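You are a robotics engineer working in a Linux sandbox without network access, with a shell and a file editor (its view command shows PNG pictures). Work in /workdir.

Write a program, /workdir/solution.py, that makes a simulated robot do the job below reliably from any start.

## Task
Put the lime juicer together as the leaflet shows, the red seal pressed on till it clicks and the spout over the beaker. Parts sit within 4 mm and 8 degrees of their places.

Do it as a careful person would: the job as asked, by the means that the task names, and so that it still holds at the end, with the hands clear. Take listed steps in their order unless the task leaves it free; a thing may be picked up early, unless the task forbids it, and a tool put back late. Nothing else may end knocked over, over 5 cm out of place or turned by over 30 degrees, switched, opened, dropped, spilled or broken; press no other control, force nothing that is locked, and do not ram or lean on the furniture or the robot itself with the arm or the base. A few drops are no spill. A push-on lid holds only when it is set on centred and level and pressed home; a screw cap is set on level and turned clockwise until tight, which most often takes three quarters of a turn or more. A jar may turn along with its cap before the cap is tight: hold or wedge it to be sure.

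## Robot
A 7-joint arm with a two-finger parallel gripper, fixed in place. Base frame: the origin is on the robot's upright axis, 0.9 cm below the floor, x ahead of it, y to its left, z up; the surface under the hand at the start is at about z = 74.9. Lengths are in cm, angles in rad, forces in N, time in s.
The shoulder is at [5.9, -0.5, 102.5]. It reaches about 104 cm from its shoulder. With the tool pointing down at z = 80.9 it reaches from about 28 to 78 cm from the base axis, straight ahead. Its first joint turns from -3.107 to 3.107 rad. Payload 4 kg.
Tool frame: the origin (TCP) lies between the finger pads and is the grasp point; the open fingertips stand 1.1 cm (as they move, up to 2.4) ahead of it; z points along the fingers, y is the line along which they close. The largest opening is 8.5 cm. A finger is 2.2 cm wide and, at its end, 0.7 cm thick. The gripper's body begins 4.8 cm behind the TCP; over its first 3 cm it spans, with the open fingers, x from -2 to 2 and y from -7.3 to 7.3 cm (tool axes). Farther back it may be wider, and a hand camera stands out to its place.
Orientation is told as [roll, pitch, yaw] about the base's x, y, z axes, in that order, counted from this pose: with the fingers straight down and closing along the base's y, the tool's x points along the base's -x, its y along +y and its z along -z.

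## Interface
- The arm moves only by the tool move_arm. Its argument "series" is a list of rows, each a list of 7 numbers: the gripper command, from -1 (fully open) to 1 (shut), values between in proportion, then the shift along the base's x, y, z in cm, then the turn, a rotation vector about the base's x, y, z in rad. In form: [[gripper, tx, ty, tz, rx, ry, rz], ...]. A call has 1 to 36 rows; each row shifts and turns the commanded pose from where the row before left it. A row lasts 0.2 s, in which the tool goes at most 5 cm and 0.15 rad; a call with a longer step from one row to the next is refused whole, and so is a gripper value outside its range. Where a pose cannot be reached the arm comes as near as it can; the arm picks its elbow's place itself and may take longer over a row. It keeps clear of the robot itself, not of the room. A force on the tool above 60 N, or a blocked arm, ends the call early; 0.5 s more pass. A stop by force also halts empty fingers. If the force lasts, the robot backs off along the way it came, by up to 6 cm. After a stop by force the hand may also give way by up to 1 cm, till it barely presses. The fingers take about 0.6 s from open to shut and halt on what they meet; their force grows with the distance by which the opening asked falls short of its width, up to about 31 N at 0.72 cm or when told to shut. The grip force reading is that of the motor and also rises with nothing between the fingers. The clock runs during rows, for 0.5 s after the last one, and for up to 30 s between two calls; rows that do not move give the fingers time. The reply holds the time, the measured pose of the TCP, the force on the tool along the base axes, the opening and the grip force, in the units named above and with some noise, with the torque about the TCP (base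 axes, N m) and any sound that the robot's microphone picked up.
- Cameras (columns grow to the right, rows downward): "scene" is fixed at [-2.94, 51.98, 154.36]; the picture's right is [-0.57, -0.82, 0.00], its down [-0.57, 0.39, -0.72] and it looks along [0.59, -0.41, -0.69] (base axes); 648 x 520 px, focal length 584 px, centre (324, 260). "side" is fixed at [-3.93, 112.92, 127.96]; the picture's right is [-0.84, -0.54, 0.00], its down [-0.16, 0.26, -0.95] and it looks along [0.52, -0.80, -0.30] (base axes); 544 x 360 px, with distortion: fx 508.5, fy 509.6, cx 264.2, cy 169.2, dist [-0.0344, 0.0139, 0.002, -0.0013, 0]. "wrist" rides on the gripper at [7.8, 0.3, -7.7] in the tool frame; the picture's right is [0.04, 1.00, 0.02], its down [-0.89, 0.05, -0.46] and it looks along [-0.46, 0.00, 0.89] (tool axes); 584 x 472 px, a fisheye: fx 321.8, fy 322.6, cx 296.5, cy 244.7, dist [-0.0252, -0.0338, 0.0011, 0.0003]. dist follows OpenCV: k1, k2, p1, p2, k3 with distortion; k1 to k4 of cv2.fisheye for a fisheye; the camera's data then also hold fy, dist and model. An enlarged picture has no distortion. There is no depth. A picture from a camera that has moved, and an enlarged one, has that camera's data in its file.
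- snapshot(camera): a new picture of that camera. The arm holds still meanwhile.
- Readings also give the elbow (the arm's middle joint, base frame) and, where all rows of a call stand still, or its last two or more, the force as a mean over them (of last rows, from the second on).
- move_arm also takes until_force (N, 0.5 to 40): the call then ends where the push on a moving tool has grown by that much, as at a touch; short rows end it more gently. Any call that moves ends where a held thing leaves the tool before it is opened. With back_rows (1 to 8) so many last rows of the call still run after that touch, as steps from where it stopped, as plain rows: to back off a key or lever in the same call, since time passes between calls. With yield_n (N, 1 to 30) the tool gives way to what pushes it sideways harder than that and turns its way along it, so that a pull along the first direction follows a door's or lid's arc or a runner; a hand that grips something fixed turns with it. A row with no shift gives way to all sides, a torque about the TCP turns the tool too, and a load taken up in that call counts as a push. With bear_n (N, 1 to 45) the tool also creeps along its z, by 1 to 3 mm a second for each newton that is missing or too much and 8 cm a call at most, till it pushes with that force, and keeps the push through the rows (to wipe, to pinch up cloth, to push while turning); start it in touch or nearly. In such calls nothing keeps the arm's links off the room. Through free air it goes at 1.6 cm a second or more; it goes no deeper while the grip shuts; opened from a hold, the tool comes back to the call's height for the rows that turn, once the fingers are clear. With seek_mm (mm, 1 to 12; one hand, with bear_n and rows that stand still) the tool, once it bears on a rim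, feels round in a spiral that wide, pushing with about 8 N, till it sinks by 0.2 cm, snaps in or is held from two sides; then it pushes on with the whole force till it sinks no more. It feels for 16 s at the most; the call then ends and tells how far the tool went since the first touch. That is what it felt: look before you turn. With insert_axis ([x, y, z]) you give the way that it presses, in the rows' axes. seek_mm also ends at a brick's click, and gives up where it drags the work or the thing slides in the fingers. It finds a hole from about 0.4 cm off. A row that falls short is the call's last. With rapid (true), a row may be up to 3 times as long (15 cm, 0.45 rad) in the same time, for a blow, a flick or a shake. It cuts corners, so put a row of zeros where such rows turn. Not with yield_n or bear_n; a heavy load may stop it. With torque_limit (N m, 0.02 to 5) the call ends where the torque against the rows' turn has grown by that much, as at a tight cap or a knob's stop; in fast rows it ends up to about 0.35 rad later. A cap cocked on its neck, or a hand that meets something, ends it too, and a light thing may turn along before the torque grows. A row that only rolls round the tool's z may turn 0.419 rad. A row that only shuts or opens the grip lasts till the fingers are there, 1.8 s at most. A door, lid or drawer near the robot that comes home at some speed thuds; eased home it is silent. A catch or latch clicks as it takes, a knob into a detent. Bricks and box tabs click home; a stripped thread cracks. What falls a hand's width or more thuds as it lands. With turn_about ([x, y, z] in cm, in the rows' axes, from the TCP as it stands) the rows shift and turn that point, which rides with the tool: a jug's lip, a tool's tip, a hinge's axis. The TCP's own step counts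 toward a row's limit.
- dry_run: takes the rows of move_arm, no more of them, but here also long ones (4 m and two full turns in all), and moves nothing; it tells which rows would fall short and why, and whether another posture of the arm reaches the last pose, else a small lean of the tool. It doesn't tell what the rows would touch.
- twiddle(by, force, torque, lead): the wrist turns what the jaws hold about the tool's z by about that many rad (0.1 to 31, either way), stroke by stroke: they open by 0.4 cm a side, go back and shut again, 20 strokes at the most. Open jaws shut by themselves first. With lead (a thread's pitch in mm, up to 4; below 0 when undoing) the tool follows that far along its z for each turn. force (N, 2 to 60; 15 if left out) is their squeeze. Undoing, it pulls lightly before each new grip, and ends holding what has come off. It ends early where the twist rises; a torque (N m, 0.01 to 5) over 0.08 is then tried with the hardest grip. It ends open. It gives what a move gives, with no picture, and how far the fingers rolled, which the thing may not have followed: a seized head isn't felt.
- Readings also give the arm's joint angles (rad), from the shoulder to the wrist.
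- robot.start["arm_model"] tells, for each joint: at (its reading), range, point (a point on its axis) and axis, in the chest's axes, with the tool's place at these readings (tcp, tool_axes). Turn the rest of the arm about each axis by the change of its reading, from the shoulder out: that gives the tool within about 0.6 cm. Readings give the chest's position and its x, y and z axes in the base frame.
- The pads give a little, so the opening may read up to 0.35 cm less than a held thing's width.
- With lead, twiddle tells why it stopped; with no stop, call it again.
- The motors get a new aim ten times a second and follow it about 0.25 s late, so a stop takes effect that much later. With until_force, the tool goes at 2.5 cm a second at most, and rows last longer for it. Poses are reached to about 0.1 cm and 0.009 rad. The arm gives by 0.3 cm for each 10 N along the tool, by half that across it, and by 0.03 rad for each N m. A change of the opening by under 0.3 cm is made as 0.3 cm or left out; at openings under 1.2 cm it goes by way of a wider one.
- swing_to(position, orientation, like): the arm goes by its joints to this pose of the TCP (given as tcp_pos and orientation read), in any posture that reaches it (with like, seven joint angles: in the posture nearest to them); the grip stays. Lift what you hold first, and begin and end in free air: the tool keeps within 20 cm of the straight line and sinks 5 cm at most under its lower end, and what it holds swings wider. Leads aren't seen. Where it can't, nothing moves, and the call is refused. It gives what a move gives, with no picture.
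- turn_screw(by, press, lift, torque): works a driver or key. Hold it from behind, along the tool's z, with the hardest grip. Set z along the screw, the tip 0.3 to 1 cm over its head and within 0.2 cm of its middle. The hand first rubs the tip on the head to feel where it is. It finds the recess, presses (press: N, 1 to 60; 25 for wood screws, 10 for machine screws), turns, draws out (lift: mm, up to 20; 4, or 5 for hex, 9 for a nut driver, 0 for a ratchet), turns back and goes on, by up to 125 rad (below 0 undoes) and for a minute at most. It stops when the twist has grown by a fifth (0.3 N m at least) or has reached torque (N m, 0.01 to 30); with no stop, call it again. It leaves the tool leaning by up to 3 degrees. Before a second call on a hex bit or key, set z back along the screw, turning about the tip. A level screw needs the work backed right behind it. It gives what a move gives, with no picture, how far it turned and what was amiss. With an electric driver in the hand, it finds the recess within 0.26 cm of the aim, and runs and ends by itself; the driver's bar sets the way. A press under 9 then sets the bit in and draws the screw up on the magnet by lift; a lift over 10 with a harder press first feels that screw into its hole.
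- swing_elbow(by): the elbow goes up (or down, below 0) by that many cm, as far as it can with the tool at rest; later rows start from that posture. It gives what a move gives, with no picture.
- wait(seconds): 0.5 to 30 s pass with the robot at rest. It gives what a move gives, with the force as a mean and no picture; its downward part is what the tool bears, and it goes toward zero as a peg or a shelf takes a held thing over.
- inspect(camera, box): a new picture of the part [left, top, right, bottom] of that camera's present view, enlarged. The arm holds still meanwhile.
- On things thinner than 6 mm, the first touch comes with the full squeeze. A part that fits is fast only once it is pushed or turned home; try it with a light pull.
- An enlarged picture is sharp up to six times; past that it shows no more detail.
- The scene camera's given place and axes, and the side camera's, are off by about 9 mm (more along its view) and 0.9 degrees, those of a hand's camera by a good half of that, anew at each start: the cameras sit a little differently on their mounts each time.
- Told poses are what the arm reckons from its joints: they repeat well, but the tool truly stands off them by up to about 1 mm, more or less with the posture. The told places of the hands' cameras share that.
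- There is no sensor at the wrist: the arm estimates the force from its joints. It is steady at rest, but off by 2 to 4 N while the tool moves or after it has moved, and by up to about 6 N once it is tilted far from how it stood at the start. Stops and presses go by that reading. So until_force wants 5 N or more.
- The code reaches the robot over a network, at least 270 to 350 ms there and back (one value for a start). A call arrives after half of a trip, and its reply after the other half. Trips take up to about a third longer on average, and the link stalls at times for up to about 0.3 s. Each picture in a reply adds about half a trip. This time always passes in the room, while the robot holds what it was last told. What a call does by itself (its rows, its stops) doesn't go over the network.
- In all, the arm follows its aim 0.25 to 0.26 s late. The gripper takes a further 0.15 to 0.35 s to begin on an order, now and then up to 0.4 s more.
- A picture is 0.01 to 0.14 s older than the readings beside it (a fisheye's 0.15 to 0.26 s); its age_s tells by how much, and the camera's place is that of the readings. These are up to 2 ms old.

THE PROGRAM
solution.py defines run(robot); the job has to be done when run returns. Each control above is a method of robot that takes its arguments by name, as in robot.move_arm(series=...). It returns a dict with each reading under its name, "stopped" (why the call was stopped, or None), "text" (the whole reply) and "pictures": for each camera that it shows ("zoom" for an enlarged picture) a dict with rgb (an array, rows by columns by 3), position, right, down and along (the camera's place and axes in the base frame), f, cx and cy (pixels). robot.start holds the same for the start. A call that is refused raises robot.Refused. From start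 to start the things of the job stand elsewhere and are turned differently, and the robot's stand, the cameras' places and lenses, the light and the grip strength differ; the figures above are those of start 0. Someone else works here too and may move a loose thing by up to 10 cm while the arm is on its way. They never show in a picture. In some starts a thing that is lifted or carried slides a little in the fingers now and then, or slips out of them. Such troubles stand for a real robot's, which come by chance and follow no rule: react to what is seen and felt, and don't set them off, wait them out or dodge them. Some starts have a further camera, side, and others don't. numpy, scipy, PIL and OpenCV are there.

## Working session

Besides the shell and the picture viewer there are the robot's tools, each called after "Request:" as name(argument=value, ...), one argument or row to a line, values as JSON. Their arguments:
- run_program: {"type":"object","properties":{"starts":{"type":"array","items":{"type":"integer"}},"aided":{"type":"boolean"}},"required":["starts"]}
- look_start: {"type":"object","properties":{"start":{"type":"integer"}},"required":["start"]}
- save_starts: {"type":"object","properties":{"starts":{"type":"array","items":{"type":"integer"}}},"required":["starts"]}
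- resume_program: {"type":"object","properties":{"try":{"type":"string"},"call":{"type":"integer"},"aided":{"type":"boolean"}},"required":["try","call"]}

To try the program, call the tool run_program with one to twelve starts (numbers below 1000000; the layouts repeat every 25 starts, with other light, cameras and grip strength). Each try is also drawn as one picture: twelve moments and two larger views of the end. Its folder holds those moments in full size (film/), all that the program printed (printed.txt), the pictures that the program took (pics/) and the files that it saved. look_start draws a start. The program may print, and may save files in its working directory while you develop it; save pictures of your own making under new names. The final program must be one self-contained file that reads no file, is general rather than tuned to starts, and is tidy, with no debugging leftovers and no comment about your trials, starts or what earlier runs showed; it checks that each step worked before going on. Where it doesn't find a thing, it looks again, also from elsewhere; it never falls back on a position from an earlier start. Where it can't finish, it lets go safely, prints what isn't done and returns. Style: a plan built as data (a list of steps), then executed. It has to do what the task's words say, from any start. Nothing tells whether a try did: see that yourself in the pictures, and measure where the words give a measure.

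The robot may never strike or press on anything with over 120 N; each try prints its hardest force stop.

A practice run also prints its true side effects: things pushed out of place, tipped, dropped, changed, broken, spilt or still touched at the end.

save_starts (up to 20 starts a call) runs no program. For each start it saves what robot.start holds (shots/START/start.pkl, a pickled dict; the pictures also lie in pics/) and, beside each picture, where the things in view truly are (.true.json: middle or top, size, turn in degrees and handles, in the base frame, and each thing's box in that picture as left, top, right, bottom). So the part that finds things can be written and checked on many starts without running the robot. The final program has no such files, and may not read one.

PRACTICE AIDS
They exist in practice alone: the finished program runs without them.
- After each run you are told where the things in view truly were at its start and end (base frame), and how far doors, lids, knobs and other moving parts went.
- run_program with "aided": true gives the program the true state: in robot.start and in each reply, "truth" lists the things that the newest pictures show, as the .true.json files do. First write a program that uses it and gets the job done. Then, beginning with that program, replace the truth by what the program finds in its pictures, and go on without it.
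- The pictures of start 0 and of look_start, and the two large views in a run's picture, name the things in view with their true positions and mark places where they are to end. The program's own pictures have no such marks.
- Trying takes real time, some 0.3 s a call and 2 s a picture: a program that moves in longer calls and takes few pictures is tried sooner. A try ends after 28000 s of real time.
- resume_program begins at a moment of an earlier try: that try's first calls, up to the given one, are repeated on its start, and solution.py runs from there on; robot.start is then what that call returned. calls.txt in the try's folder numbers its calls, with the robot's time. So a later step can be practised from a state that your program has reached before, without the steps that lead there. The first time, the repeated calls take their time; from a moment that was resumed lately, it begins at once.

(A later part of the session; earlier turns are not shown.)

```bash
cd /workdir && cat dev/src/p3_search.py dev/src/p4_arm.py
```

```text
# ---------------------------------------------------------------- finding things on the table

# What marks each thing from above: (cue, height, inner radius, outer radius).
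MARKS = {
    "base": [("edge", 13.4, 6.0, 6.8), ("dark", 13.15, 0.4, 1.1), ("pale", 12, 2.5, 5.0)],
    "beaker": [("edge", 8.5, 2.5, 3.0), ("edge", 8.5, 2.5, 3.0), ("grey", 8.5, 0, 2.3), ("edge", 0.1, 2.55, 3.05)],
    "bowl": [("edge", 4.17, 5.6, 6.1), ("edge", 2.58, 1.4, 1.9), ("grey", 4.17, 2.5, 5.2)],
    "lid": [("edge", 0.9, 5.85, 6.35), ("dark", 3.4, 0, 1.0), ("pale", 1, 3.0, 5.6)],
    "sieve": [("edge", 2, 5.7, 6.2), ("edge", 0.2, 1.85, 2.35), ("dark", 2, 3.8, 5.6)],
    "guard": [("edge", 4.93, 5.6, 6.1), ("edge", 0.1, 5.6, 6.1), ("green", 2.5, 5.65, 6.05)],
    "cone": [("green", 1.5, 0, 2.3), ("green", 1.5, 1.5, 2.4), ("edge", 1.0, 2.6, 3.1)],
    "coupling": [("edge", 3.1, 0.35, 0.8), ("edge", 3.0, 0.85, 1.35), ("pale", 3.1, 0.65, 1.0), ("pale", 1.2, 0, 0.9)],
    "seal": [("red", 0.7, 0.7, 1.2), ("red", 0.7, 0.7, 1.2), ("edge", 0.5, 1.1, 1.6)],
}
# Where the base's tray and the bowl's spout stand out: (from radius, to radius, height).
NOSES = {"base": (7.8, 13.3, 0.8), "bowl": (6.6, 9.0, 0.9)}
GRID = 0.25
AREA = np.stack(np.meshgrid(np.arange(20, 108, 1.0), np.arange(-76, 60, 1.0), [0.0], indexing="ij"), -1)[:, :, 0]


def sample(image, pixels):
    return cv2.remap(image, pixels.astype(np.float32), None, cv2.INTER_LINEAR)


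def finer(image):
    return cv2.resize(image.astype(np.float32), None, fx=1 / GRID, fy=1 / GRID)


def colour_cues(rgb, wood):
    """How red, green, dark, pale and grey each pixel is (0 to 1), judged against the table's colour."""
    own = np.log(rgb.astype(np.float32) + 8)
    red, green, blue = np.moveaxis(own - np.log(wood + 8, dtype=np.float32), -1, 0)
    cues = {"red": np.minimum(red - green, 2 * (red - blue) + 0.2) / 0.25 - 0.2,
            "green": np.minimum((green - red) / 0.12 - 0.2, (own[..., 1] - own[..., 2]) / 0.2 - 1),
            "dark": -(red + green) / 0.7 - 0.3,
            "pale": np.minimum(blue / 0.2 - 0.3, green / 0.15 + 1.5),
            "grey": (blue - red) / 0.15 - 0.4}
    return {name: np.clip(cue, 0, 1) for name, cue in cues.items()}


def ring_edges(image, kernel, angles):
    """How well the picture's edges run along the ring `kernel`, for each place of its centre."""
    dx, dy = (cv2.Sobel(image, cv2.CV_32F, *order, scale=1 / 8) for order in ((1, 0), (0, 1)))
    straight, skew = (dx ** 2 - dy ** 2).sum(2), (2 * dx * dy).sum(2)
    energy = np.hypot(straight, skew) + 6.0 ** 2
    return (cv2.filter2D(straight / energy, -1, kernel * np.cos(2 * angles))
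            + cv2.filter2D(skew / energy, -1, kernel * np.sin(2 * angles)))


def peaks(scores, places, apart, count):
    """The best scores whose places lie well apart, each with its place."""
    scores = scores.copy()
    for _ in range(count):
        best = np.unravel_index(scores.argmax(), scores.shape)
        yield scores[best], places[best]
        scores[np.linalg.norm(places - places[best], axis=-1) < apart] = -1


class Survey:
    """Wide pictures of the table, and the likeliest places of things in them."""

    def __init__(self, views, room):
        self.views, self.room, self.cues = views, room, []
        middle = AREA[20:62, 36:106].reshape(-1, 3) + UP * room.table
        for view in views:
            pixels = view.project(middle[view.shows(middle)])
            wood = np.median(sample(view.rgb, pixels[None]) if len(pixels) > 200 else view.rgb, (0, 1))
            self.cues.append(colour_cues(view.rgb, wood))

    def _chances(self, name, others, slack):
        """For each place on the table, how much it looks like the thing."""
        total = weight = 0
        for view, cues in zip(self.views, self.cues):
            score = shown = 0
            for cue, *sizes in MARKS[name]:
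                height, inner, outer = np.multiply(sizes, self.room.scale)
                plane = AREA + UP * (self.room.table + height)
                pixels = finer(view.project(plane))
                x, y = np.meshgrid(*[np.arange(-(outer // GRID), outer // GRID + 1) * GRID] * 2)
                kernel = (np.hypot(x, y) >= inner) & (np.hypot(x, y) <= outer)
                kernel = kernel / kernel.sum()
                score += (ring_edges(sample(view.rgb, pixels), kernel, np.arctan2(y, x)) if cue == "edge"
                          else cv2.filter2D(sample(cues[cue], pixels), -1, kernel)) / len(MARKS[name])
                shown += cv2.filter2D(finer(view.shows(plane)), -1, kernel) / len(MARKS[name])
            shown = shown ** 3 * (1 - sample(view.cover(others), pixels))
            total += shown * cv2.dilate(score, np.ones([2 * round(slack / GRID) + 1] * 2))
            weight += shown
        return cv2.GaussianBlur(total / (weight + 0.35), (0, 0), slack / GRID)

    def _yaws(self, body):
        """The likeliest directions of a tray or spout."""
        if body.name not in NOSES:
            return np.arange(0, body.shape.repeat + 0.01, 0.36)
        inner, outer, height = NOSES[body.name]
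        angles = np.arange(0, 2 * np.pi, 0.04)
        points = body.to_world(np.array([circle(radius, height, angles) for radius in np.linspace(inner, outer, 5)]))
        shown = np.array([view.shows(points) * (1 - sample(view.cover([body], trunk=True), view.project(points)))
                          for view in self.views])
        grey = [sample(cues["grey"], view.project(points)) for view, cues in zip(self.views, self.cues)]
        scores = (((shown * grey).sum(0) + 0.05) / (shown.sum(0) + 0.1)).mean(0)
        scores = gaussian_filter1d(scores, 5 if body.name == "base" else 1.5, mode="wrap")
        return [np.arctan2(y, x) for _, (x, y, _) in peaks(scores, circle(1, 0, angles), 0.4, 3)]

    def find(self, name, others, spread):
        """The thing, standing on the table where the pictures bear it out best, and how sure that is."""
        chances = self._chances(name, others, max(spread[0], GRID))
        places = finer(AREA) + UP * self.room.table
        found = [(0.0, None)]
        for chance, place in peaks(chances, places, 3.0, 4):
            if chance > max(0.25, found[-1][0]):
                guess = Body(name, pose(place), self.room.scale)
                fit = max((Fit(guess.at(guess.pose @ spin(yaw)), self.views, spread, others)
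                           for yaw in self._yaws(guess)), key=lambda fit: fit.match)
                found.append(max(found[-1], ((chance + fit.match) / 2, fit.body), key=lambda pair: pair[0]))
        return found[-1]

    def find_leaflet(self):
        """The leaflet is the large pale card at the table's far side."""
        card = SHAPES["leaflet"].solids[0]
        rim = [(side, rise, side * 0.08, 0) for side in (1, -1) for rise in (0.1, 0.3, 0.5)]
        rim += [(side, 0, 0, -0.05) for side in np.linspace(-0.9, 0.9, 7)]
        inside, outside = ((np.array(rim)[:, :2] + way * np.array(rim)[:, 2:]) @ [card.across, card.slope]
                           for way in (-1, 1))
        x, y, yaw = (grid.ravel() for grid in np.mgrid[58:104:1.0, -40:60:2.0, -0.42:0.43:0.06])
        places = np.c_[x, y, np.full(len(x), self.room.table)]
        turns = Rotation.from_rotvec(yaw[:, None] * UP).as_matrix()
        total = weight = 0
        for view, cues in zip(self.views, self.cues):
            pixels = [view.project(points @ turns.transpose(0, 2, 1) + places[:, None]).astype(int)
                      for points in (inside, outside)]
            shown = view.frames(pixels[0]) & view.frames(pixels[1])
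            pale = [cues["pale"][spots[..., 1] * shown, spots[..., 0] * shown] for spots in pixels]
            total, weight = total + pale[0] - pale[1], weight + shown
        scores = (total / (weight + 0.7)).mean(1)
        best = scores.argmax()
        guess = Body("leaflet", pose(places[best], UP * yaw[best]), 1.0)
        return scores[best], Fit(guess, self.views, doubt(shift=0.8, yaw=0.04, size=0.03)).body


# ---------------------------------------------------------------- the arm


class Trouble(Exception):
    """Something did not go as planned; the step looks again and starts over."""


class Arm:
    """Moves the tool and takes the hand camera's pictures."""

    def __init__(self, robot):
        self.robot, self.reading = robot, robot.start
        self.aim, self.command = self.pose, -1.0
        self.clicks = 0
        model = robot.start["arm_model"]
        joints, chest = np.array(model["point"]), np.array(robot.start["chest position"])
        self.shoulder = chest + [*joints[0, :2], joints[1, 2]]
        self.upper, self.lower, self.hand = np.linalg.norm(
            np.diff([joints[1], joints[3], joints[5], model["tcp"]], axis=0), axis=1)
        self.shortest, self.longest = 27.0, self.upper + self.lower - 1.1
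        self.mount = np.zeros(6)
        self.lens = inverse(self.pose) @ View(robot.start["pictures"]["wrist"], self.mount).told
        self.held = None  # the body in the fingers, with its pose in the tool frame

    @property
    def pose(self):
        matrix = pose(self.reading["tcp_pos"])
        matrix[:3, :3] = Rotation.from_euler("xyz", self.reading["orientation"]).as_matrix() @ np.diag([-1, 1, -1])
        return matrix

    @property
    def opening(self):
        return self.reading["grip_width"]

    @property
    def push(self):
        """How hard the tool presses down."""
        return self.reading["contact_force"][2]

    def wrist(self, poses):
        """The wrist's centre as seen from the shoulder."""
        return poses[..., :3, 3] - self.hand * poses[..., :3, 2] - self.shoulder

    def bearing(self, point):
        return np.arctan2(point[1] - self.shoulder[1], point[0] - self.shoulder[0])

    def posture(self, poses):
        """Joint angles that reach each pose with the elbow up."""
        poses = np.reshape(poses, (-1, 4, 4))
        wrist = self.wrist(poses)
        span = np.linalg.norm(wrist, axis=1)
        swing = np.arctan2(wrist[:, 1], wrist[:, 0])
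        bend = np.arccos(np.clip((span ** 2 - self.upper ** 2 - self.lower ** 2) / (2 * self.upper * self.lower), -1, 1))
        lift = np.arccos(wrist[:, 2] / span) - np.arctan2(np.sin(bend), self.upper / self.lower + np.cos(bend))
        forearm = Rotation.from_euler("ZY", np.c_[swing, lift + bend]).as_matrix()
        rest = forearm.transpose(0, 2, 1) @ poses[:, :3, :3]
        return np.c_[swing, lift, 0 * lift, bend, -np.arctan2(rest[:, 1, 2], rest[:, 0, 2]),
                     np.arccos(np.clip(rest[:, 2, 2], -1, 1)), np.arctan2(rest[:, 2, 1], rest[:, 2, 0])]

    def strain(self, poses):
        """0 for poses that are easy to reach, 1 for each joint at its limit, infinite beyond."""
        joints = self.posture(poses)
        span = np.linalg.norm(self.wrist(np.reshape(poses, (-1, 4, 4))), axis=1)
        ranges = [(span, self.longest - 4, self.longest), (span, self.shortest + 3, self.shortest),
                  (abs(joints[:, 4]), 1.0, 1.5), (joints[:, 5], 1.65, 1.92), (joints[:, 5], 0.45, 0.2),
                  (abs(joints[:, 6]), 1.6, 2.8)]
        shares = np.array([np.maximum((value - easy) / (limit - easy), 0) for value, easy, limit in ranges])
        return np.where(shares.max(0) > 1.02, np.inf, (shares ** 2).sum(0))

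    def bulk(self):
        """Points on the hand and on what it holds, in the tool frame."""
        points = box_points(finger_boxes(self.opening) + HOUSING, 2.5)
        return np.r_[points, self.held.points[::3]] if self.held else points

    def forearm(self, tool):
        """Points on the underside of the forearm."""
        swing, lift = self.posture(tool)[0, :2]
        elbow = self.upper * circle(np.sin(lift), np.cos(lift), np.array([swing]))[0]
        line = self.shoulder + np.linspace(elbow, self.wrist(tool), 12)
        return (line[:, None] + np.r_[circle(4.0, -3.0, np.arange(6.0)), [-5 * UP]]).reshape(-1, 3)

    def drawn_in(self, matrix):
        """The pose, shifted level toward or from the shoulder as far as the arm's length demands."""
        wrist = self.wrist(matrix)
        limits = np.sqrt(np.maximum(np.array([self.shortest, self.longest]) ** 2 - wrist[2] ** 2, 0))
        distance = np.hypot(*wrist[:2])
        return pose(wrist * [1, 1, 0] * (np.clip(distance, *limits) / distance - 1)) @ matrix

    def to_polar(self, matrix):
        """Bearing, distance and height of a pose, then its heading from that bearing, its lean and its roll."""
        bearing, (heading, lean, roll) = self.bearing(matrix[:3, 3]), hand_angles(matrix)
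        distance = np.hypot(*(matrix[:2, 3] - self.shoulder[:2]))
        return np.array([bearing, distance, matrix[2, 3], wrap(heading - bearing), lean, roll])

    def from_polar(self, polar):
        bearing, distance, height, heading, lean, roll = polar
        place = self.shoulder[:2] + distance * np.array([np.cos(bearing), np.sin(bearing)])
        return hand_pose([*place, height], bearing + heading, lean, roll)

    def _note(self, reading):
        """Takes a reply. The joints stick a little, so a small miss corrects the aim only in part."""
        self.reading = reading
        if reading["stopped"] or self.error(self.aim) > 0.5:
            self.aim = self.pose
        self.aim = between(self.aim, self.pose, max(0.25, 1 - 0.15 / (self.error(self.aim) + 1e-6)))
        heard = reading["text"].partition("heard:")[2].partition("\n")[0]
        self.clicks += "snap" in heard or "click" in heard

    def follow(self, poses, rest=0, **options):
        """Goes through the poses, one a row, then rests for some rows. Tells why it stopped early, if it did."""
        poses = poses + [poses[-1] if poses else self.aim] * rest
        for first in range(0, len(poses), 36):
            trail = [self.aim, *poses[first:first + 36]]
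            rows = [[self.command, *(b - a)[:3, 3], *turn_between(a, b)] for a, b in zip(trail, trail[1:])]
            self.aim = trail[-1]
            self._note(self.robot.move_arm(series=np.array(rows).tolist(), **options))
            if self.reading["stopped"] or "out of reach" in self.reading["text"]:
                return self.reading["stopped"] or "out of reach"
        return None

    def line(self, goal, stride=3.0, rest=0, **options):
        length, turn = np.linalg.norm([(goal - self.aim)[:3, 3], turn_between(self.aim, goal)], axis=1)
        count = int(max(length / stride, turn / 0.12)) + 1
        return self.follow([between(self.aim, goal, (k + 1) / count) for k in range(count)], rest, **options)

    def error(self, goal):
        """How far the tool is from a pose; a turn counts as it would 8 cm from the TCP."""
        return np.hypot(np.linalg.norm((goal - self.pose)[:3, 3]), 8 * np.linalg.norm(turn_between(self.pose, goal)))

    def align(self, goal):
        """Goes straight to a pose nearby and corrects what is left over."""
        for _ in range(3):
            stopped = self.line(goal, 2.0, rest=1)
            if stopped:
                raise Trouble(stopped)
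            if self.error(goal) < 0.1:
                break

    def ease(self, goal):
        """Goes straight to a pose and expects to touch nothing on the way."""
        stopped = self.line(goal, 1.0, until_force=9)
        if stopped:
            raise Trouble(stopped)

    def set_opening(self, opening):
        self.command = float(np.clip(1 - 2 * opening / FULL_OPENING, -1, 1))
        self.follow([], rest=6)
        for _ in range(3):
            before = self.opening
            if abs(before - opening) < 0.1:
                break
            self.follow([], rest=2)
            if abs(self.opening - before) < 0.03:
                break

    def raise_elbow(self):
        """The elbow drifts sideways over many moves; this brings it back up. It wants room round the hand."""
        posture = self.posture(self.pose)[0]
        if abs(wrap(posture - self.reading["joint angles"])).max() < 0.45:
            return
        try:
            self._note(self.robot.swing_to(position=self.reading["tcp_pos"], orientation=self.reading["orientation"],
                                           like=posture.tolist()))
        except self.robot.Refused:
            self._note(self.robot.swing_elbow(by=10))

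    def load_at(self, tool):
        """The held body as it stands with the tool at a pose."""
        return self.held and self.held.at(tool @ self.held.pose)

    def view_from(self, tool, picture=None):
        """The hand camera with the tool at a pose; without a picture it serves to plan with."""
        view = View(picture or self.robot.start["pictures"]["wrist"], self.mount)
        if picture is None:
            view.told = tool @ self.lens
        view.tool = view.told @ inverse(self.lens)
        view.opening, view.held = self.opening, self.load_at(view.tool)
        return view

    def look(self, points=None):
        """A new picture, enlarged round the points if there are any."""
        box = None if points is None else self.view_from(self.pose).box_round(points)
        if box is None:
            return self.view_from(self.pose, self.robot.snapshot(camera="wrist")["pictures"]["wrist"])
        return self.view_from(self.pose, self.robot.inspect(camera="wrist", box=box)["pictures"]["zoom"])


# ---------------------------------------------------------------- moving among the things


@cache
def hand_points(opening):
    """Points on the hand, and how much more room each wants than a fingertip does."""
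    fingers = finger_boxes(opening)
    clouds = [box_points(fingers[:4], 0.5), box_points(fingers[4:], 1.0), box_points(HOUSING, 1.5)]
    return np.concatenate(clouds), np.repeat([0, 0.15, 0.6], [len(cloud) for cloud in clouds])


class Room:
    """What is known of the table, and ways across it that keep clear of everything."""

    def __init__(self, arm):
        self.arm = arm
        self.bodies = {}
        self.footprints = []  # points of the table on which things have stood
        self.stack = ["base"]  # and what sits on it
        self.table, self.scale = 74.0, 0.97  # first guesses, until the base is measured

    @property
    def skyline(self):
        """The top of the tallest thing that may be moved."""
        return max([body.top for body in self.others("leaflet")], default=self.table + SHAPES["base"].height)

    def update(self, body):
        """Takes over a new measurement; what sits on the base moves with it."""
        change = body.pose @ inverse(self.bodies[body.name].pose)
        for name in self.stack if body.name == "base" else [body.name]:
            self.bodies[name] = self.bodies[name].at(change @ self.bodies[name].pose)

    def others(self, *names):
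        return [body for name, body in self.bodies.items() if name not in names]

    def clearance(self, points, wants=0.0, bodies=None):
        """The least distance of the points from the bodies, less what each point wants."""
        low, high = points.min(0)[:2], points.max(0)[:2]
        least = FAR
        for body in self.bodies.values() if bodies is None else bodies:
            extent = np.hypot(*body.shape.high[:2]) * body.scale + FAR
            if np.linalg.norm(np.clip(body.middle[:2], low, high) - body.middle[:2]) < extent:
                least = min(least, (body.gap(points) - wants).min())
        return least

    def _route(self, goal, height, distance):
        """The legs of a way up, across at that height and within that distance, and down."""
        arm = self.arm
        start, end = arm.to_polar(arm.aim), arm.to_polar(goal)
        tops = [np.r_[polar[:2], max(polar[2], height), polar[3:]] for polar in (start, end)]
        inner = [np.r_[polar[0], min(polar[1], distance), polar[2:]] for polar in tops]
        stations = [start, tops[0], *inner, tops[1], end]
        stride = 3.5 if arm.held else 4.5
        legs = []
        for a, b in zip(stations, stations[1:]):
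            change = b - a
            length = np.linalg.norm(change[:3] * [max(a[1], b[1]), 1, 1.2])
            turn = np.hypot(change[0] + change[3], change[4]) + abs(change[5])
            count = int(np.ceil(max(length / stride, turn / 0.135) - 1e-6))
            legs.append([arm.drawn_in(arm.from_polar(a + change * (k + 1) / count)) for k in range(count)])
        return legs

    def _best_route(self, goal):
        points = self.arm.bulk()
        floor = self.table if self.arm.error(raised(goal, (self.arm.pose - goal)[2, 3])) < 6 else self.skyline
        best, best_room = None, -np.inf
        lowest = min(self.arm.pose[2, 3], goal[2, 3])
        for distance in (99, 62, 50):
            for height in np.arange(lowest, max(lowest, self.table + 38) + 1, 2.0):
                legs = self._route(goal, height, distance)
                across = legs[0][-1:] + legs[1] + legs[2] + legs[3]
                if not across:
                    return legs
                clouds = [apply(matrix, points) for matrix in across]
                room = min(min(self.clearance(cloud), cloud[:, 2].min() - floor) for cloud in clouds)
                room = min(room, 3.0) - 0.5 * np.isinf(self.arm.strain(across)).any()
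                if room >= 3.0:
                    return legs
                if room > best_room + 0.05:
                    best, best_room = legs, room
        if best_room < 0.5:
            raise Trouble("no free way for the hand")
        return best

    def travel(self, goal, rest=2):
        """Goes up, across and straight down to the goal."""
        for _ in range(3):
            legs = [leg for leg in self._best_route(goal) if leg]
            stopped = self.arm.follow([matrix for leg in legs for matrix in leg + leg[-1:]][:-1], max(rest, not legs))
            if stopped == "out of reach":
                self.arm.raise_elbow()
            elif stopped:
                raise Trouble(stopped)
            elif self.arm.error(goal) < 0.8:
                return
        raise Trouble("the arm does not reach its goal")

    def viewpoint(self, body, target, distance, heading=None, lean=0.25, margin=3.5):
        """A free tool pose, near the one asked for, from which the camera sees the body's point `target`."""
        arm = self.arm
        heading = arm.to_polar(arm.pose)[3] * 0.6 if heading is None else heading
        options = np.stack(np.meshgrid(np.arange(-2.4, 2.5, 0.4), np.arange(-0.2, 0.9, 0.15),
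                                       distance + np.array([-4, 0, 3, 6, 10, 15]), [0.1, 0.3, 0.5]), -1).reshape(-1, 4)
        poses = []
        for turn, slant, away, aside in options:
            spot = LENS + away * np.array([-np.sin(aside), 0, np.cos(aside)])
            poses.append(hand_pose(target, arm.bearing(target) + turn, slant) @ pose(-spot))
        costs = abs(options - [heading, lean, distance, 0.4]) @ [0.6, 1.5, 0.08, 1.5] + 0.5 * arm.strain(poses)
        points, marks, others = arm.bulk(), body.points[::12], self.others(body.name)
        best, best_cost = None, np.inf
        for k in np.argsort(costs):
            if costs[k] >= best_cost:
                break
            cloud = apply(poses[k], points)
            if cloud[:, 2].min() > self.table + 11 and self.clearance(cloud) >= margin:
                cost = costs[k] + 2.5 * (1 - arm.view_from(poses[k]).shows(marks, others).mean())
                if cost < best_cost:
                    best, best_cost = poses[k], cost
        if best is None:
            raise Trouble(f"no place from which to see the {body.name}")
        return best

    def free_places(self, part):
        """Poses on the bare table, within easy reach, in which the part could be set down; the best first."""
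        arm, others = self.arm, self.others(part.name)
        table = cv2.convexHull(np.float32(np.concatenate(self.footprints)))
        ranked = []
        for place in AREA[::2, ::2].reshape(-1, 3) + UP * self.table:
            if cv2.pointPolygonTest(table, tuple(place[:2]), True) > 4:
                goal = pose(place, UP * (yaw_of(part.pose) + arm.bearing(place) - arm.bearing(part.position)))
                free = self.clearance(part.at(goal).points[::6], bodies=others)
                distance = np.hypot(*(place - arm.shoulder)[:2])
                if free > 1.0:
                    ranked.append((0.08 * abs(distance - 52) + 0.01 * np.linalg.norm(place - part.position) - free, goal))
        return [goal for _, goal in sorted(ranked, key=lambda pair: pair[0])]
```

```bash
cd /workdir && cat dev/src/p5_plan.py dev/src/p6_job.py
```

```text
# ---------------------------------------------------------------- the plan


@dataclass(frozen=True)
class Grip:
    """Where the fingers pinch a part, in the measures of its shape."""

    width: float         # of what lies between the pads
    low: float           # height of the fingertips
    high: float          # top of what is pinched
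    offset: float = 0.0  # from the part's axis, if its wall is pinched
    cost: float = 0.0
    heading: float = np.pi / 2  # of the hand, if the pads have to lie on flats or ribs
    soft: float = 0.0    # rubber is squeezed by just this much, so that it stays round


@dataclass(frozen=True)
class Step:
    """One picture of the leaflet: a part and its seat, in the measures of the base."""

    part: str
    onto: str
    seat: tuple          # where the part's foot ends up
    depth: float         # how far above its seat the part first meets what guides it
    grips: tuple
    period: float = 0.0  # the turn after which it fits again; 0 if it fits any way round
    clicks: bool = False


PLAN = [
    Step("beaker", "base", (10.2, 0, 1.0), 0.6, (Grip(5.6, 5.6, 8.5), Grip(5.6, 6.6, 8.5, cost=0.3))),
    Step("seal", "base", (0, 0, 13.2), 3.4, (Grip(2.6, 0.15, 0.85, soft=0.27),), clicks=True),
    Step("bowl", "base", (0, 0, 12.0), 2.2, (Grip(3.7, 0.75, 2.6), Grip(0.3, 2.2, 4.2, 5.85, 2.0)), 2 * np.pi),
    Step("sieve", "bowl", (0, 0, 14.55), 1.7, (Grip(0.25, 2.15, 3.1, 5.43),)),
    Step("coupling", "base", (0, 0, 14.1), 2.5, (Grip(2.0, 1.3, 3.0),), np.pi / 3),
    Step("cone", "coupling", (0, 0, 15.3), 2.0, (Grip(5.5, 0.15, 1.1, heading=np.pi / 12),), np.pi / 6),
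    Step("guard", "sieve", (0, 0, 16.5), 1.1, (Grip(0.3, 2.8, 4.9, 5.85),)),
    Step("lid", "guard", (0, 0, 20.85), 0.65, (Grip(2.6, 1.8, 3.4),)),
]


# ---------------------------------------------------------------- choosing a grasp

SPARES = (2.0, 1.2, 0.7)  # by how much the fingers may open wider than a part; the first is liked best


@dataclass
class Reach:
    """A way to have the hand on a part: which way round the part counts, and how wide the fingers open."""

    cost: float = np.inf
    turn: float = 0.0
    opening: float = FULL_OPENING


@dataclass
class Grasp:
    grip: Grip
    hold: np.ndarray  # the tool in the part's frame
    pick: Reach
    place: Reach
    cost: float


def hold_on(grip, scale, heading, lean, side):
    """The tool in the part's frame, with the pinched place in the middle of the pads' overlap."""
    tool = hand_pose((0, 0, 0), 0, lean)
    tip = fingertip(grip.width * scale)
    pad = apply(tool, box_points([((-PAD_HALF_WIDTH, 0, tip - 3.7), (PAD_HALF_WIDTH, 0, tip))], 0.1))
    lift = grip.low * scale - pad[:, 2].min()
    middle = pad[pad[:, 2] + lift <= grip.high * scale].mean(0)
    return spin(heading) @ pose((-middle[0], side * grip.offset * scale, lift)) @ tool


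def best_reach(room, body, grip, hold, period, budget=np.inf):
    """The easiest way round to have the hand on the body, coming from straight above."""
    arm, others = room.arm, room.others(body.name)
    turns = np.arange(0, 2 * np.pi - 0.01, period or np.pi / 12)
    tools = np.array([body.pose @ spin(turn) @ hold for turn in turns])
    twists = np.array([arm.to_polar(tool)[3] for tool in tools])
    costs = np.maximum(arm.strain(tools), arm.strain(raised(tools, 7))) + 0.1 * twists ** 2
    best = Reach(budget)
    for k in np.argsort(costs):
        if costs[k] >= best.cost:
            break
        if room.clearance(arm.forearm(tools[k])) < 2:
            continue
        for spare in SPARES:
            opening = round(min(grip.width * body.scale + spare, FULL_OPENING), 1)
            points, wants = hand_points(opening)
            cloud = apply(tools[k], points)
            free = room.clearance(cloud, wants, others)
            cost = costs[k] + 0.3 / spare + 0.3 / np.clip(free, 0.01, 1.2)
            if cost < best.cost and free > 0.2 and room.clearance(cloud, wants, [body]) > 0.05:
                best = Reach(cost, turns[k], opening)
            if free > 1.2:
                break
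    return best if best.cost < budget else Reach()


def best_grasp(room, step, part, goal=None):
    """The easiest grasp that lifts the part and, if there is a goal, also sets it down there; or None."""
    headings = np.arange(24) * np.pi / 12 if part.name in NOSES else [0]
    options = [(grip.cost + 5 * lean ** 2 + abs(lean), grip, grip.heading + heading, lean, side)
               for grip in step.grips for heading in headings for lean in np.arange(-4, 11) * 0.075
               for side in ((1, -1) if grip.offset else (0,))]
    best = None
    for cost, grip, heading, lean, side in sorted(options, key=lambda option: option[0]):
        if part.name in NOSES:
            cost += 1.2 * max(abs(wrap(heading)) - 1.2, 0)  # the camera should see the spout
        budget = (best.cost if best else 30) - cost
        if budget < 0.4:
            continue
        hold = hold_on(grip, part.scale, heading, lean, side)
        pick = best_reach(room, part, grip, hold, step.period, budget)
        if pick.cost < budget:
            place = Reach(0) if goal is None else best_reach(room, part.at(goal), grip, hold, step.period,
                                                             budget - pick.cost)
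            if place.cost < np.inf:
                best = Grasp(grip, hold, pick, place, cost + pick.cost + place.cost)
    return best


# ---------------------------------------------------------------- looking

OVERVIEWS = [(0.75, 44, 0.4), (0.35, 57, 0.55), (0, 40, 0.3), (-0.35, 57, 0.55), (-0.8, 50, 0.45)]  # bearing, distance, lean
BASE_VIEWS = [(36, 0, 0.3), (30, -1, 0.55), (17, -2, 0.1), (17, 0, -0.05), (19, 1, 0.55), (30, 2, 0)]  # distance, heading, lean
LEAST_MATCH = 0.33


class Eyes:
    """Keeps the room's bodies up to date."""

    def __init__(self, room):
        self.room, self.arm = room, room.arm
        self.calibrated = False
        self.rounds = 0

    def fit(self, name, views, spread):
        return Fit(self.room.bodies[name], views, spread, self.room.others(name))

    def look_at(self, body, distance, heading=None, lean=0.25, target=None):
        self.room.travel(self.room.viewpoint(body, body.middle if target is None else target, distance, heading, lean))
        return self.arm.look(body.points)

    def overview(self):
        """Wide pictures of the whole table, each time from somewhat different places."""
        arm = self.arm
        aside = (0, 0.17, -0.17)[self.rounds % 3]
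        self.rounds += 1
        poses = [arm.from_polar([bearing + aside, distance, 114, 0, lean, 0]) for bearing, distance, lean in OVERVIEWS]
        views = []
        for matrix in poses if arm.pose[1, 3] > 0 else poses[::-1]:
            self.room.travel(matrix)
            arm.raise_elbow()
            views.append(arm.look())
        return views

    def calibrate(self):
        """Measures the camera's mount, the table's height and the juicer's size on the base."""
        room, views = self.room, []
        for distance, heading, lean in BASE_VIEWS:
            base = room.bodies["base"]
            views.append(self.look_at(base, distance, heading, lean, base.to_world(11 * UP)))
            if self.fit("base", views[-1:], doubt(0.6, 0.6, 0, 0.05, 0.02)).match < 0.45:
                raise Trouble("the base is not where it was")
            self.arm.raise_elbow()
        for spread in (doubt(0.5, 0.6, 0, 0.05, 0.03, 1.0), doubt(0.1, 0.1, 0, 0.01, 0.005, 0.2)):
            fit = self.fit("base", views, spread)
            if fit.worst < 0.4:
                raise Trouble("the pictures of the base do not agree")
            self.arm.mount += fit.mount_change
            room.bodies["base"] = fit.body
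        room.table, room.scale = fit.body.position[2], fit.body.scale
        self.calibrated = True

    def survey(self):
        """Finds the leaflet, the base and all loose parts."""
        room = self.room
        survey = Survey(self.overview(), room)
        if not self.calibrated:
            room.bodies = {"leaflet": survey.find_leaflet()[1]}
            sureness, base = survey.find("base", [], doubt(1.0, 0.7, 0, 0.15, 0.03, 0.5))
            if sureness < 0.45:
                raise Trouble("the base is not found")
            room.bodies["base"] = base
            self.calibrate()
        room.bodies["leaflet"] = survey.find_leaflet()[1]
        loose = [name for name in MARKS if name not in room.stack]
        for name in loose:
            room.bodies.pop(name, None)
        for name in loose:
            sureness, body = survey.find(name, room.others(), doubt(0.3, yaw=0.15))
            if sureness > 0.4:
                room.bodies[name] = body
        room.footprints += [body.points[:, :2] for body in room.others()]

    def locate(self, name, views, spread):
        """Measures a thing anew; what sits on the base goes with it."""
        fit = self.fit(name, views, spread)
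        if fit.worst < LEAST_MATCH:
            raise Trouble(f"the {name} is not where it was")
        self.room.update(fit.body)
        return fit.body

    def measure_held(self, grip):
        """Measures how the held part sits between the pads, along which it may slide and pivot."""
        arm = self.arm
        view = arm.look(arm.load_at(arm.pose).points)
        pinch = apply(view.tool, UP * (fingertip(arm.opening) - (grip.high - grip.low) / 2))
        squashed = replace(view.held, scale=view.held.scale * (1 - grip.soft / grip.width / 4))
        fit = Fit(squashed, [view], doubt((0.2, 0.04), 0.25, (0.012, 0.06), 0.04), self.room.others(),
                  pose(pinch, UP * hand_angles(view.tool)[0]))
        if fit.match < LEAST_MATCH:
            raise Trouble(f"the {arm.held.name} has shifted in the fingers")
        arm.held = arm.held.at(inverse(view.tool) @ fit.body.pose)


# ---------------------------------------------------------------- the job


ATTEMPTS = 6
NUDGES = [(0, 0), (0, 0), (0.13, 0), (-0.07, 0.11), (-0.07, -0.11)]  # tried in turn when a part does not go in
PRESS = Grip(1.5, 1.0, 1.1)  # the fingertips on the seal, one on each side of the shaft
HARDEST_PRESS = 50.0


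class Job:
    def __init__(self, robot):
        self.arm = Arm(robot)
        self.room = Room(self.arm)
        self.eyes = Eyes(self.room)
        self.grasp = None

    def seat(self, step):
        """The pose in which the part belongs: between the base's axis and that of what it sits on."""
        base, below = self.room.bodies["base"], self.room.bodies[step.onto]
        shift = (below.position - base.position) * [0.6, 0.6, 0]
        return pose(base.to_world(np.array(step.seat)) + shift, UP * yaw_of(base.pose))

    def is_seated(self, step):
        part, seat = self.room.bodies[step.part], self.seat(step)
        twist = wrap(yaw_of(part.pose) - yaw_of(seat), step.period) if step.period else 0.0
        return np.linalg.norm(part.position - seat[:3, 3]) < 0.28 and tilt_of(part.pose) < 0.06 and abs(twist) < 0.13

    def tool_for(self, goal):
        return goal @ inverse(self.arm.held.pose)

    def pick(self, step, grasp, view):
        arm, room = self.arm, self.room
        part, hold, grip = room.bodies[step.part], grasp.hold, grasp.grip
        part.pose = part.pose @ spin(grasp.pick.turn)
        above = part.height - grip.low + 1.0
        room.travel(raised(part.pose @ hold, above + 3))
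        part = self.eyes.locate(part.name, [view, arm.look(part.points)], doubt(0.1, 0.05, yaw=0.03))
        arm.set_opening(grasp.pick.opening)
        arm.ease(raised(part.pose @ hold, above))
        arm.ease(raised(part.pose @ hold, 0.3))
        part = self.eyes.locate(part.name, [arm.look(part.points)], doubt(0.05, yaw=0.005))
        arm.align(part.pose @ hold)
        arm.set_opening(grip.soft and grip.width * part.scale - grip.soft)
        if abs(arm.opening - grip.width * part.scale) > 0.45 or arm.opening < 0.15:
            raise Trouble(f"the fingers missed the {part.name}")
        arm.held, self.grasp = room.bodies.pop(part.name).at(inverse(arm.pose) @ part.pose), grasp
        arm.ease(raised(arm.aim, 1.5))

    def lower(self, goal):
        """Lowers the held part gently until it touches; tells how far above the goal it stopped."""
        self.arm.line(self.tool_for(raised(goal, -0.15)), 0.15, rest=1, until_force=6)
        return self.arm.load_at(self.arm.pose).position[2] - goal[2, 3]

    def release(self, opening):
        arm = self.arm
        part = arm.load_at(arm.pose)
        self.room.bodies[part.name], arm.held = part, None
        arm.set_opening(opening)
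        arm.line(raised(arm.aim, max(part.top + 5.5 - arm.pose[2, 3], 3)), 1.5, rest=1)

    def insert(self, step):
        arm, room, eyes, grasp = self.arm, self.room, self.eyes, self.grasp
        turn = grasp.place.turn
        goal = self.seat(step) @ spin(turn)
        room.travel(self.tool_for(raised(goal, room.skyline + 3 - goal[2, 3])))
        arm.raise_elbow()
        for nudge in [None, *NUDGES]:
            eyes.measure_held(grasp.grip)
            eyes.locate("base", [arm.look(room.bodies["base"].points)], doubt(0.1, 0.03, yaw=0.005))
            goal = self.seat(step) @ spin(turn)
            if nudge is None:
                arm.ease(self.tool_for(raised(goal, step.depth + 1.0)))
                continue
            goal = pose((*nudge, 0)) @ goal
            arm.align(self.tool_for(raised(goal, step.depth + 0.5)))
            if self.lower(goal) < 0.4:
                return self.release(grasp.place.opening)
            arm.line(self.tool_for(raised(goal, step.depth + 1.0)), 0.5, rest=1)
            if step.part == "cone":  # its socket lies under every second rib
                turn += step.period * (1 if turn == grasp.place.turn else -1)
                arm.align(self.tool_for(raised(self.seat(step) @ spin(turn), step.depth + 1.0)))
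        raise Trouble(f"the {step.part} does not go in")

    def set_aside(self, step, view):
        """Moves a part that is hard to reach to a place from which it can be carried to its seat."""
        arm, room = self.arm, self.room
        part = room.bodies[step.part]
        for goal in room.free_places(part)[:40:8]:
            grasp = best_grasp(room, step, part, goal)
            if grasp:
                self.pick(step, grasp, view)
                room.travel(self.tool_for(raised(goal, 10)))
                self.eyes.measure_held(grasp.grip)
                arm.ease(self.tool_for(raised(goal, 0.8)))
                self.lower(goal)
                return self.release(grasp.place.opening)
        raise Trouble(f"the hand cannot get at the {step.part}")

    def press(self, step):
        """Presses the seal down, harder and harder, until it clicks."""
        arm, part = self.arm, self.room.bodies[step.part].at(self.seat(step))
        grasp = best_grasp(self.room, replace(step, grips=(PRESS,), period=np.pi / 3), part)
        if grasp is None:
            raise Trouble(f"the hand cannot get at the {step.part}")
        tool = part.pose @ spin(grasp.pick.turn) @ grasp.hold
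        self.room.travel(raised(tool, step.depth + 1.0))
        arm.set_opening(PRESS.width * part.scale)
        arm.align(raised(tool, step.depth))
        arm.ease(raised(tool, 0.6))
        arm.line(raised(tool, -0.1), 0.15, rest=1, until_force=6)
        for _ in range(12):
            if arm.clicks or arm.push > HARDEST_PRESS:
                break
            arm.follow([raised(arm.aim, -0.17)], rest=2)
        arm.follow([raised(arm.aim, 0.03 * arm.push)], rest=1)
        arm.line(raised(arm.aim, step.depth + 2), 1.0, rest=1)
        if not arm.clicks:
            raise Trouble(f"the {step.part} does not click")

    def check_seat(self, step):
        arm, room, eyes = self.arm, self.room, self.eyes
        arm.set_opening(FULL_OPENING)
        part = room.bodies[step.part]
        views = [arm.look(part.points), eyes.look_at(part, 20, lean=0.6)]
        eyes.locate("base", [arm.look(room.bodies["base"].points)], doubt(0.1, 0.03, yaw=0.01))
        eyes.locate(part.name, views, doubt(0.15, 0.3, 0.05, 0.1))
        if not self.is_seated(step):
            raise Trouble(f"the {step.part} does not sit right")

    def carry_out(self, step):
        arm, room, eyes = self.arm, self.room, self.eyes
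        while not arm.held:
            if step.part not in room.bodies:
                raise Trouble(f"the {step.part} is not found")
            view = eyes.look_at(room.bodies[step.part], 22)
            arm.raise_elbow()
            part = eyes.locate(step.part, [view], doubt(0.4, yaw=0.2))
            grasp = best_grasp(room, step, part, self.seat(step))
            if grasp and (grasp.cost < 4.5 or self.grasp):
                self.pick(step, grasp, view)
            elif self.grasp:
                raise Trouble(f"the hand cannot carry the {step.part} to its seat")
            else:
                self.set_aside(step, view)
                arm.set_opening(FULL_OPENING)
        self.insert(step)
        if step.clicks:
            self.press(step)
        self.check_seat(step)
        room.stack.append(step.part)

    def recover(self):
        """Backs off upward and looks at the whole table again."""
        arm = self.arm
        if arm.held and ("left the" in str(arm.reading["stopped"]) or arm.opening < max(self.grasp.grip.width * arm.held.scale - 0.6, 0.15)):
            arm.held = None
        if not arm.held:
            arm.set_opening(max(arm.opening, 1.2))
        arm.line(arm.drawn_in(raised(arm.aim, max(self.room.skyline + 10 - arm.pose[2, 3], 0))), 1.5, rest=1)
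        if not arm.held:
            arm.set_opening(FULL_OPENING)
        self.eyes.survey()

    def complete(self, step):
        """Tries a step until it has worked; tells whether it did."""
        self.grasp, self.arm.clicks = None, 0
        for attempt in range(ATTEMPTS):
            try:
                if attempt:
                    self.recover()
                elif not self.eyes.calibrated:
                    self.eyes.survey()
                self.carry_out(step)
                return True
            except (Trouble, self.arm.robot.Refused) as trouble:
                print(f"{step.part}: {str(trouble)[:70]}")
        return False


def run(robot):
    job = Job(robot)
    for number, step in enumerate(PLAN):
        if not job.complete(step):
            print("Not done:", ", ".join(left.part for left in PLAN[number:]))
            break
```

```bash
cd /workdir && sed -n 320,390p dev/src/p1_shapes.py; cat dev/harness.py dev/trace.py
```

```text
    def gap(self, points):
        """Distance of each point from the body, FAR at the most."""
        local = self.to_local(points)
        near = ((local > self.shape.low - [FAR, FAR, 99]) & (local < self.shape.high + FAR)).all(-1)
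        gaps = np.full(near.shape, FAR)
        gaps[near] = np.minimum.reduce([solid.gap(local[near]) for solid in self.shape.solids]) * self.scale
        return np.minimum(gaps, FAR)

    def hides(self, points, eye):
        """Which of the points lie behind the body, seen from the eye."""
        local = self.to_local(points)
        rays = unit(self.to_local(eye) - local)
        enter, leave = ray_spans(local, rays, self.shape.low - 0.1, self.shape.high + 0.1)
        hidden = leave > enter
        if hidden.any():
            stride = 1.0 if self.name == "leaflet" else 0.07
            steps = enter[hidden, None] + np.arange(0.04, (leave - enter)[hidden].max() + stride, stride)
            walk = (local[hidden, None] + steps[..., None] * rays[hidden, None]).astype(np.float32)
            hidden[hidden] = sum(solid.contains(walk).any(1) for solid in self.shape.solids if solid.opaque) > 0
        return hidden


def ray_spans(starts, rays, low, high):
    """Where each ray enters and leaves a box; it misses if it leaves first."""
    rays = np.where(abs(rays) < 1e-9, 1e-9, rays)
    first, second = (low - starts) / rays, (high - starts) / rays
    return np.maximum(np.minimum(first, second).max(-1), 0), np.maximum(first, second).min(-1)


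# ---------------------------------------------------------------- the hand

FULL_OPENING = 8.5
PAD_HALF_WIDTH = 1.1
LENS = np.array([8.1, 0.0, -7.7])  # about where the hand camera is, in the tool frame
HOUSING = [((-2, -4.3, -7.8), (2, 4.3, -4.8)), ((-3.9, -4.3, -14), (3.9, 4.3, -7.8)),
           ((-5.8, -2.5, -13.5), (-3.6, 2.5, -8.8)), ((4.5, -2.2, -13.2), (10.6, 2.2, -7.2)),
           ((3.9, -4.7, -18.5), (7.5, 4.7, -13.5)), ((-4.3, -4.3, -34), (4.3, 4.3, -14))]


def fingertip(opening):
    """How far the fingertips stand ahead of the TCP; the fingers swing on links."""
    return np.sqrt(5.75 ** 2 - (opening / 2 - 0.57) ** 2) - 3.3


def finger_boxes(opening):
    """Boxes (low, high) in the tool frame that hold the pads, the fingers and their links."""
    half, tip = opening / 2, fingertip(opening)
    pieces = [(1.1, half, half + 0.72, tip - 3.75, tip),
              (1.1, half + 0.72, half + 1.35, tip - 3.75, tip - 0.6),
              (1.95, half, half + 2.2, tip - 4.5, tip - 3.75),
              (1.95, max(half - 1.2, 0), half + 3.1, tip - 5.7, tip - 4.5),
              (1.95, 0, min(half + 4.4, 7.3), tip - 7, tip - 5.7),
              (1.95, 0, 7.0, -9.5, tip - 7)]
    return [((-x, min(side * inner, side * outer), back), (x, max(side * inner, side * outer), front))
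            for x, inner, outer, back, front in pieces for side in (1, -1)]


def box_points(boxes, spacing):
    """Points on the faces of the boxes."""
    clouds = []
    for low, high in boxes:
        axes = [np.linspace(a, b, int(np.ceil((b - a) / spacing)) + 1) for a, b in zip(low, high)]
        grid = np.stack(np.meshgrid(*axes), -1).reshape(-1, 3)
        clouds.append(grid[(np.isclose(grid, low) | np.isclose(grid, high)).any(1)])
    return np.concatenate(clouds)


# ---- dev harness
import sys, pickle, time, os
sys.path.insert(0, '/workdir/dev')
from basic import axes
np.set_printoptions(precision=2, suppress=True, linewidth=220)
LOG = []; TRUTH = {}
_dbg = open('debug.txt', 'w')
def dbg(*a): print(*a, file=_dbg, flush=True)
class Spy:
    def __init__(s, r):
        s.r = r; s.start = r.start; s.Refused = r.Refused; s.last = r.start; s.n = 0
        for t in r.start.get('truth') or []: TRUTH[t['name'].split()[-1]] = t
    def __getattr__(s, name):
        def call(**k):
            s.n += 1
            try: r = getattr(s.r, name)(**k)
            except s.Refused as e: dbg('   REFUSED', name, e); raise
            for t in r.get('truth') or []: TRUTH[t['name'].split()[-1]] = t
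            if 'tcp_pos' in r:
                s.last = r
                extra = [l for l in r['text'].split('\n') if l.split(':')[0] not in ('clock', 'tcp_pos', 'orientation', 'contact_force', 'mean force', 'wrist_torque', 'grip_width', 'grasp_force', 'joint angles', 'elbow', 'chest position', 'chest axes', 'stops so far', "joints allow a turn about the tool's z of")]
                dbg('   #%d' % s.n, name[:5], len(k.get('series', [])), {a: b for a, b in k.items() if a not in ('series', 'position', 'orientation', 'like')} or '', 't', r['clock'], np.array(r['tcp_pos']), 'F', np.round(r.get('mean force', r['contact_force']), 1), 'w', r['grip_width'], r['grasp_force'], 'q3', r['joint angles'][2], *extra)
            return r
        return call
_look = Arm.look
def look(self, points=None):
    v = _look(self, points)
    f = sys._getframe(1)
    v.index = len(LOG)
    LOG.append(dict(tag=f.f_code.co_name, jpg=cv2.imencode('.png', v.rgb)[1], state={k: (x and (x.name, x.pose, x.scale)) if k == 'held' else x for k, x in v.__dict__.items() if k not in ('rgb', 'mount')}, mount=self.mount.copy(), truth=dict(TRUTH)))
    return v
Arm.look = look
def save(**extra): pickle.dump(dict(views=LOG, **extra), open('log.pkl', 'wb'))
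def tbody(n, s=None):
    t = axes([TRUTH[n]])[n]
    return Body(n, pose([*t['c'][:2], t['z0']], UP * t['yaw']), s or TRUTH['base']['size'][0] / 20.8)
import traceback
def _d(a, b):
    w = np.degrees(turn_between(a, b))
    return '%s rot %s' % ((b - a)[:3, 3], w.round(1))
def _vs_truth(b):
    if b.name not in TRUTH or b.name == 'leaflet': return ''
    t = tbody(b.name, 1); r = b.shape.repeat
    return ' | vs truth %s' % (b.position - t.position) + (' yaw %.1f' % np.degrees(wrap(yaw_of(b.pose) - yaw_of(t.pose), r)) if r else '')
_fit = Fit.__init__
def fit_init(self, guess, views, *a, **k):
    _fit(self, guess, views, *a, **k)
    f = sys._getframe(1); names = []
    while f and len(names) < 3: names.append(f.f_code.co_name); f = f.f_back
    if 'find' in names: return
    dbg('FIT', guess.name, '<'.join(n for n in names if n not in ('fit', 'w')), 'views', [v.index for v in views], 'm %.2f/%.2f n %d' % (self.match, self.worst, self.seen), 'd', _d(guess.pose, self.body.pose), _vs_truth(self.body))
    for v in views: LOG[v.index].setdefault('fits', []).append((guess.name, self.body.pose, self.body.scale, guess.pose))
Fit.__init__ = fit_init
def traced(owner, name, show=None):
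    f = getattr(owner, name) if owner else globals()[name]
    def w(*a, **k):
        if not show: dbg('>>', name, *[getattr(x, 'part', '') for x in a[1:2]], 'cpu %.0f' % time.process_time())
        r = f(*a, **k)
        if show: dbg('>>', name, show(a, r))
        return r
    if owner: setattr(owner, name, w)
    else: globals()[name] = w
for _n in ('carry_out', 'pick', 'insert', 'release', 'press', 'check_seat', 'relay', 'recover', 'set_aside'):
    if hasattr(Job, _n): traced(Job, _n)
traced(Eyes, 'survey')
traced(Job, 'lower', lambda a, r: r)
traced(Survey, 'find', lambda a, r: '%s %.2f %s' % (a[1], r[0], r[1] and (str(r[1].position) + _vs_truth(r[1]))))
traced(None, 'best_grasp', lambda a, g: g and 'cost %.2f %s lean %.2f pick %s place %s' % (g.cost, g.grip, hand_angles(g.hold)[1], np.array([*vars(g.pick).values()]), np.array([*vars(g.place).values()])))
def _tinit(self, *a):
    Exception.__init__(self, *a); dbg('!! TROUBLE', *a)
Trouble.__init__ = _tinit
_run = run
def run(robot):
    spy = Spy(robot)
    try: _run(spy)
    except Exception:
        dbg(traceback.format_exc()); print(traceback.format_exc()[-400:])
    save(truth=dict(TRUTH)); dbg('END cpu %.0f' % time.process_time())
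    for t in TRUTH.values(): dbg('T', t)
    b = tbody('base') if 'base' in TRUTH else None
    if b:
        out = []
        for st in PLAN:
            if st.part not in TRUTH: continue
            p = tbody(st.part); d = p.position - b.to_world(np.array(st.seat)); tw = np.degrees(wrap(yaw_of(p.pose) - yaw_of(b.pose), max(st.period, np.pi / 3))) if st.period else 0
            out.append('%s %.2f/%+.2f/%d/%d' % (st.part[:4], np.hypot(*d[:2]), d[2], TRUTH[st.part]['tilt'], tw))
        dbg('RESULT', ' '.join(out))
```

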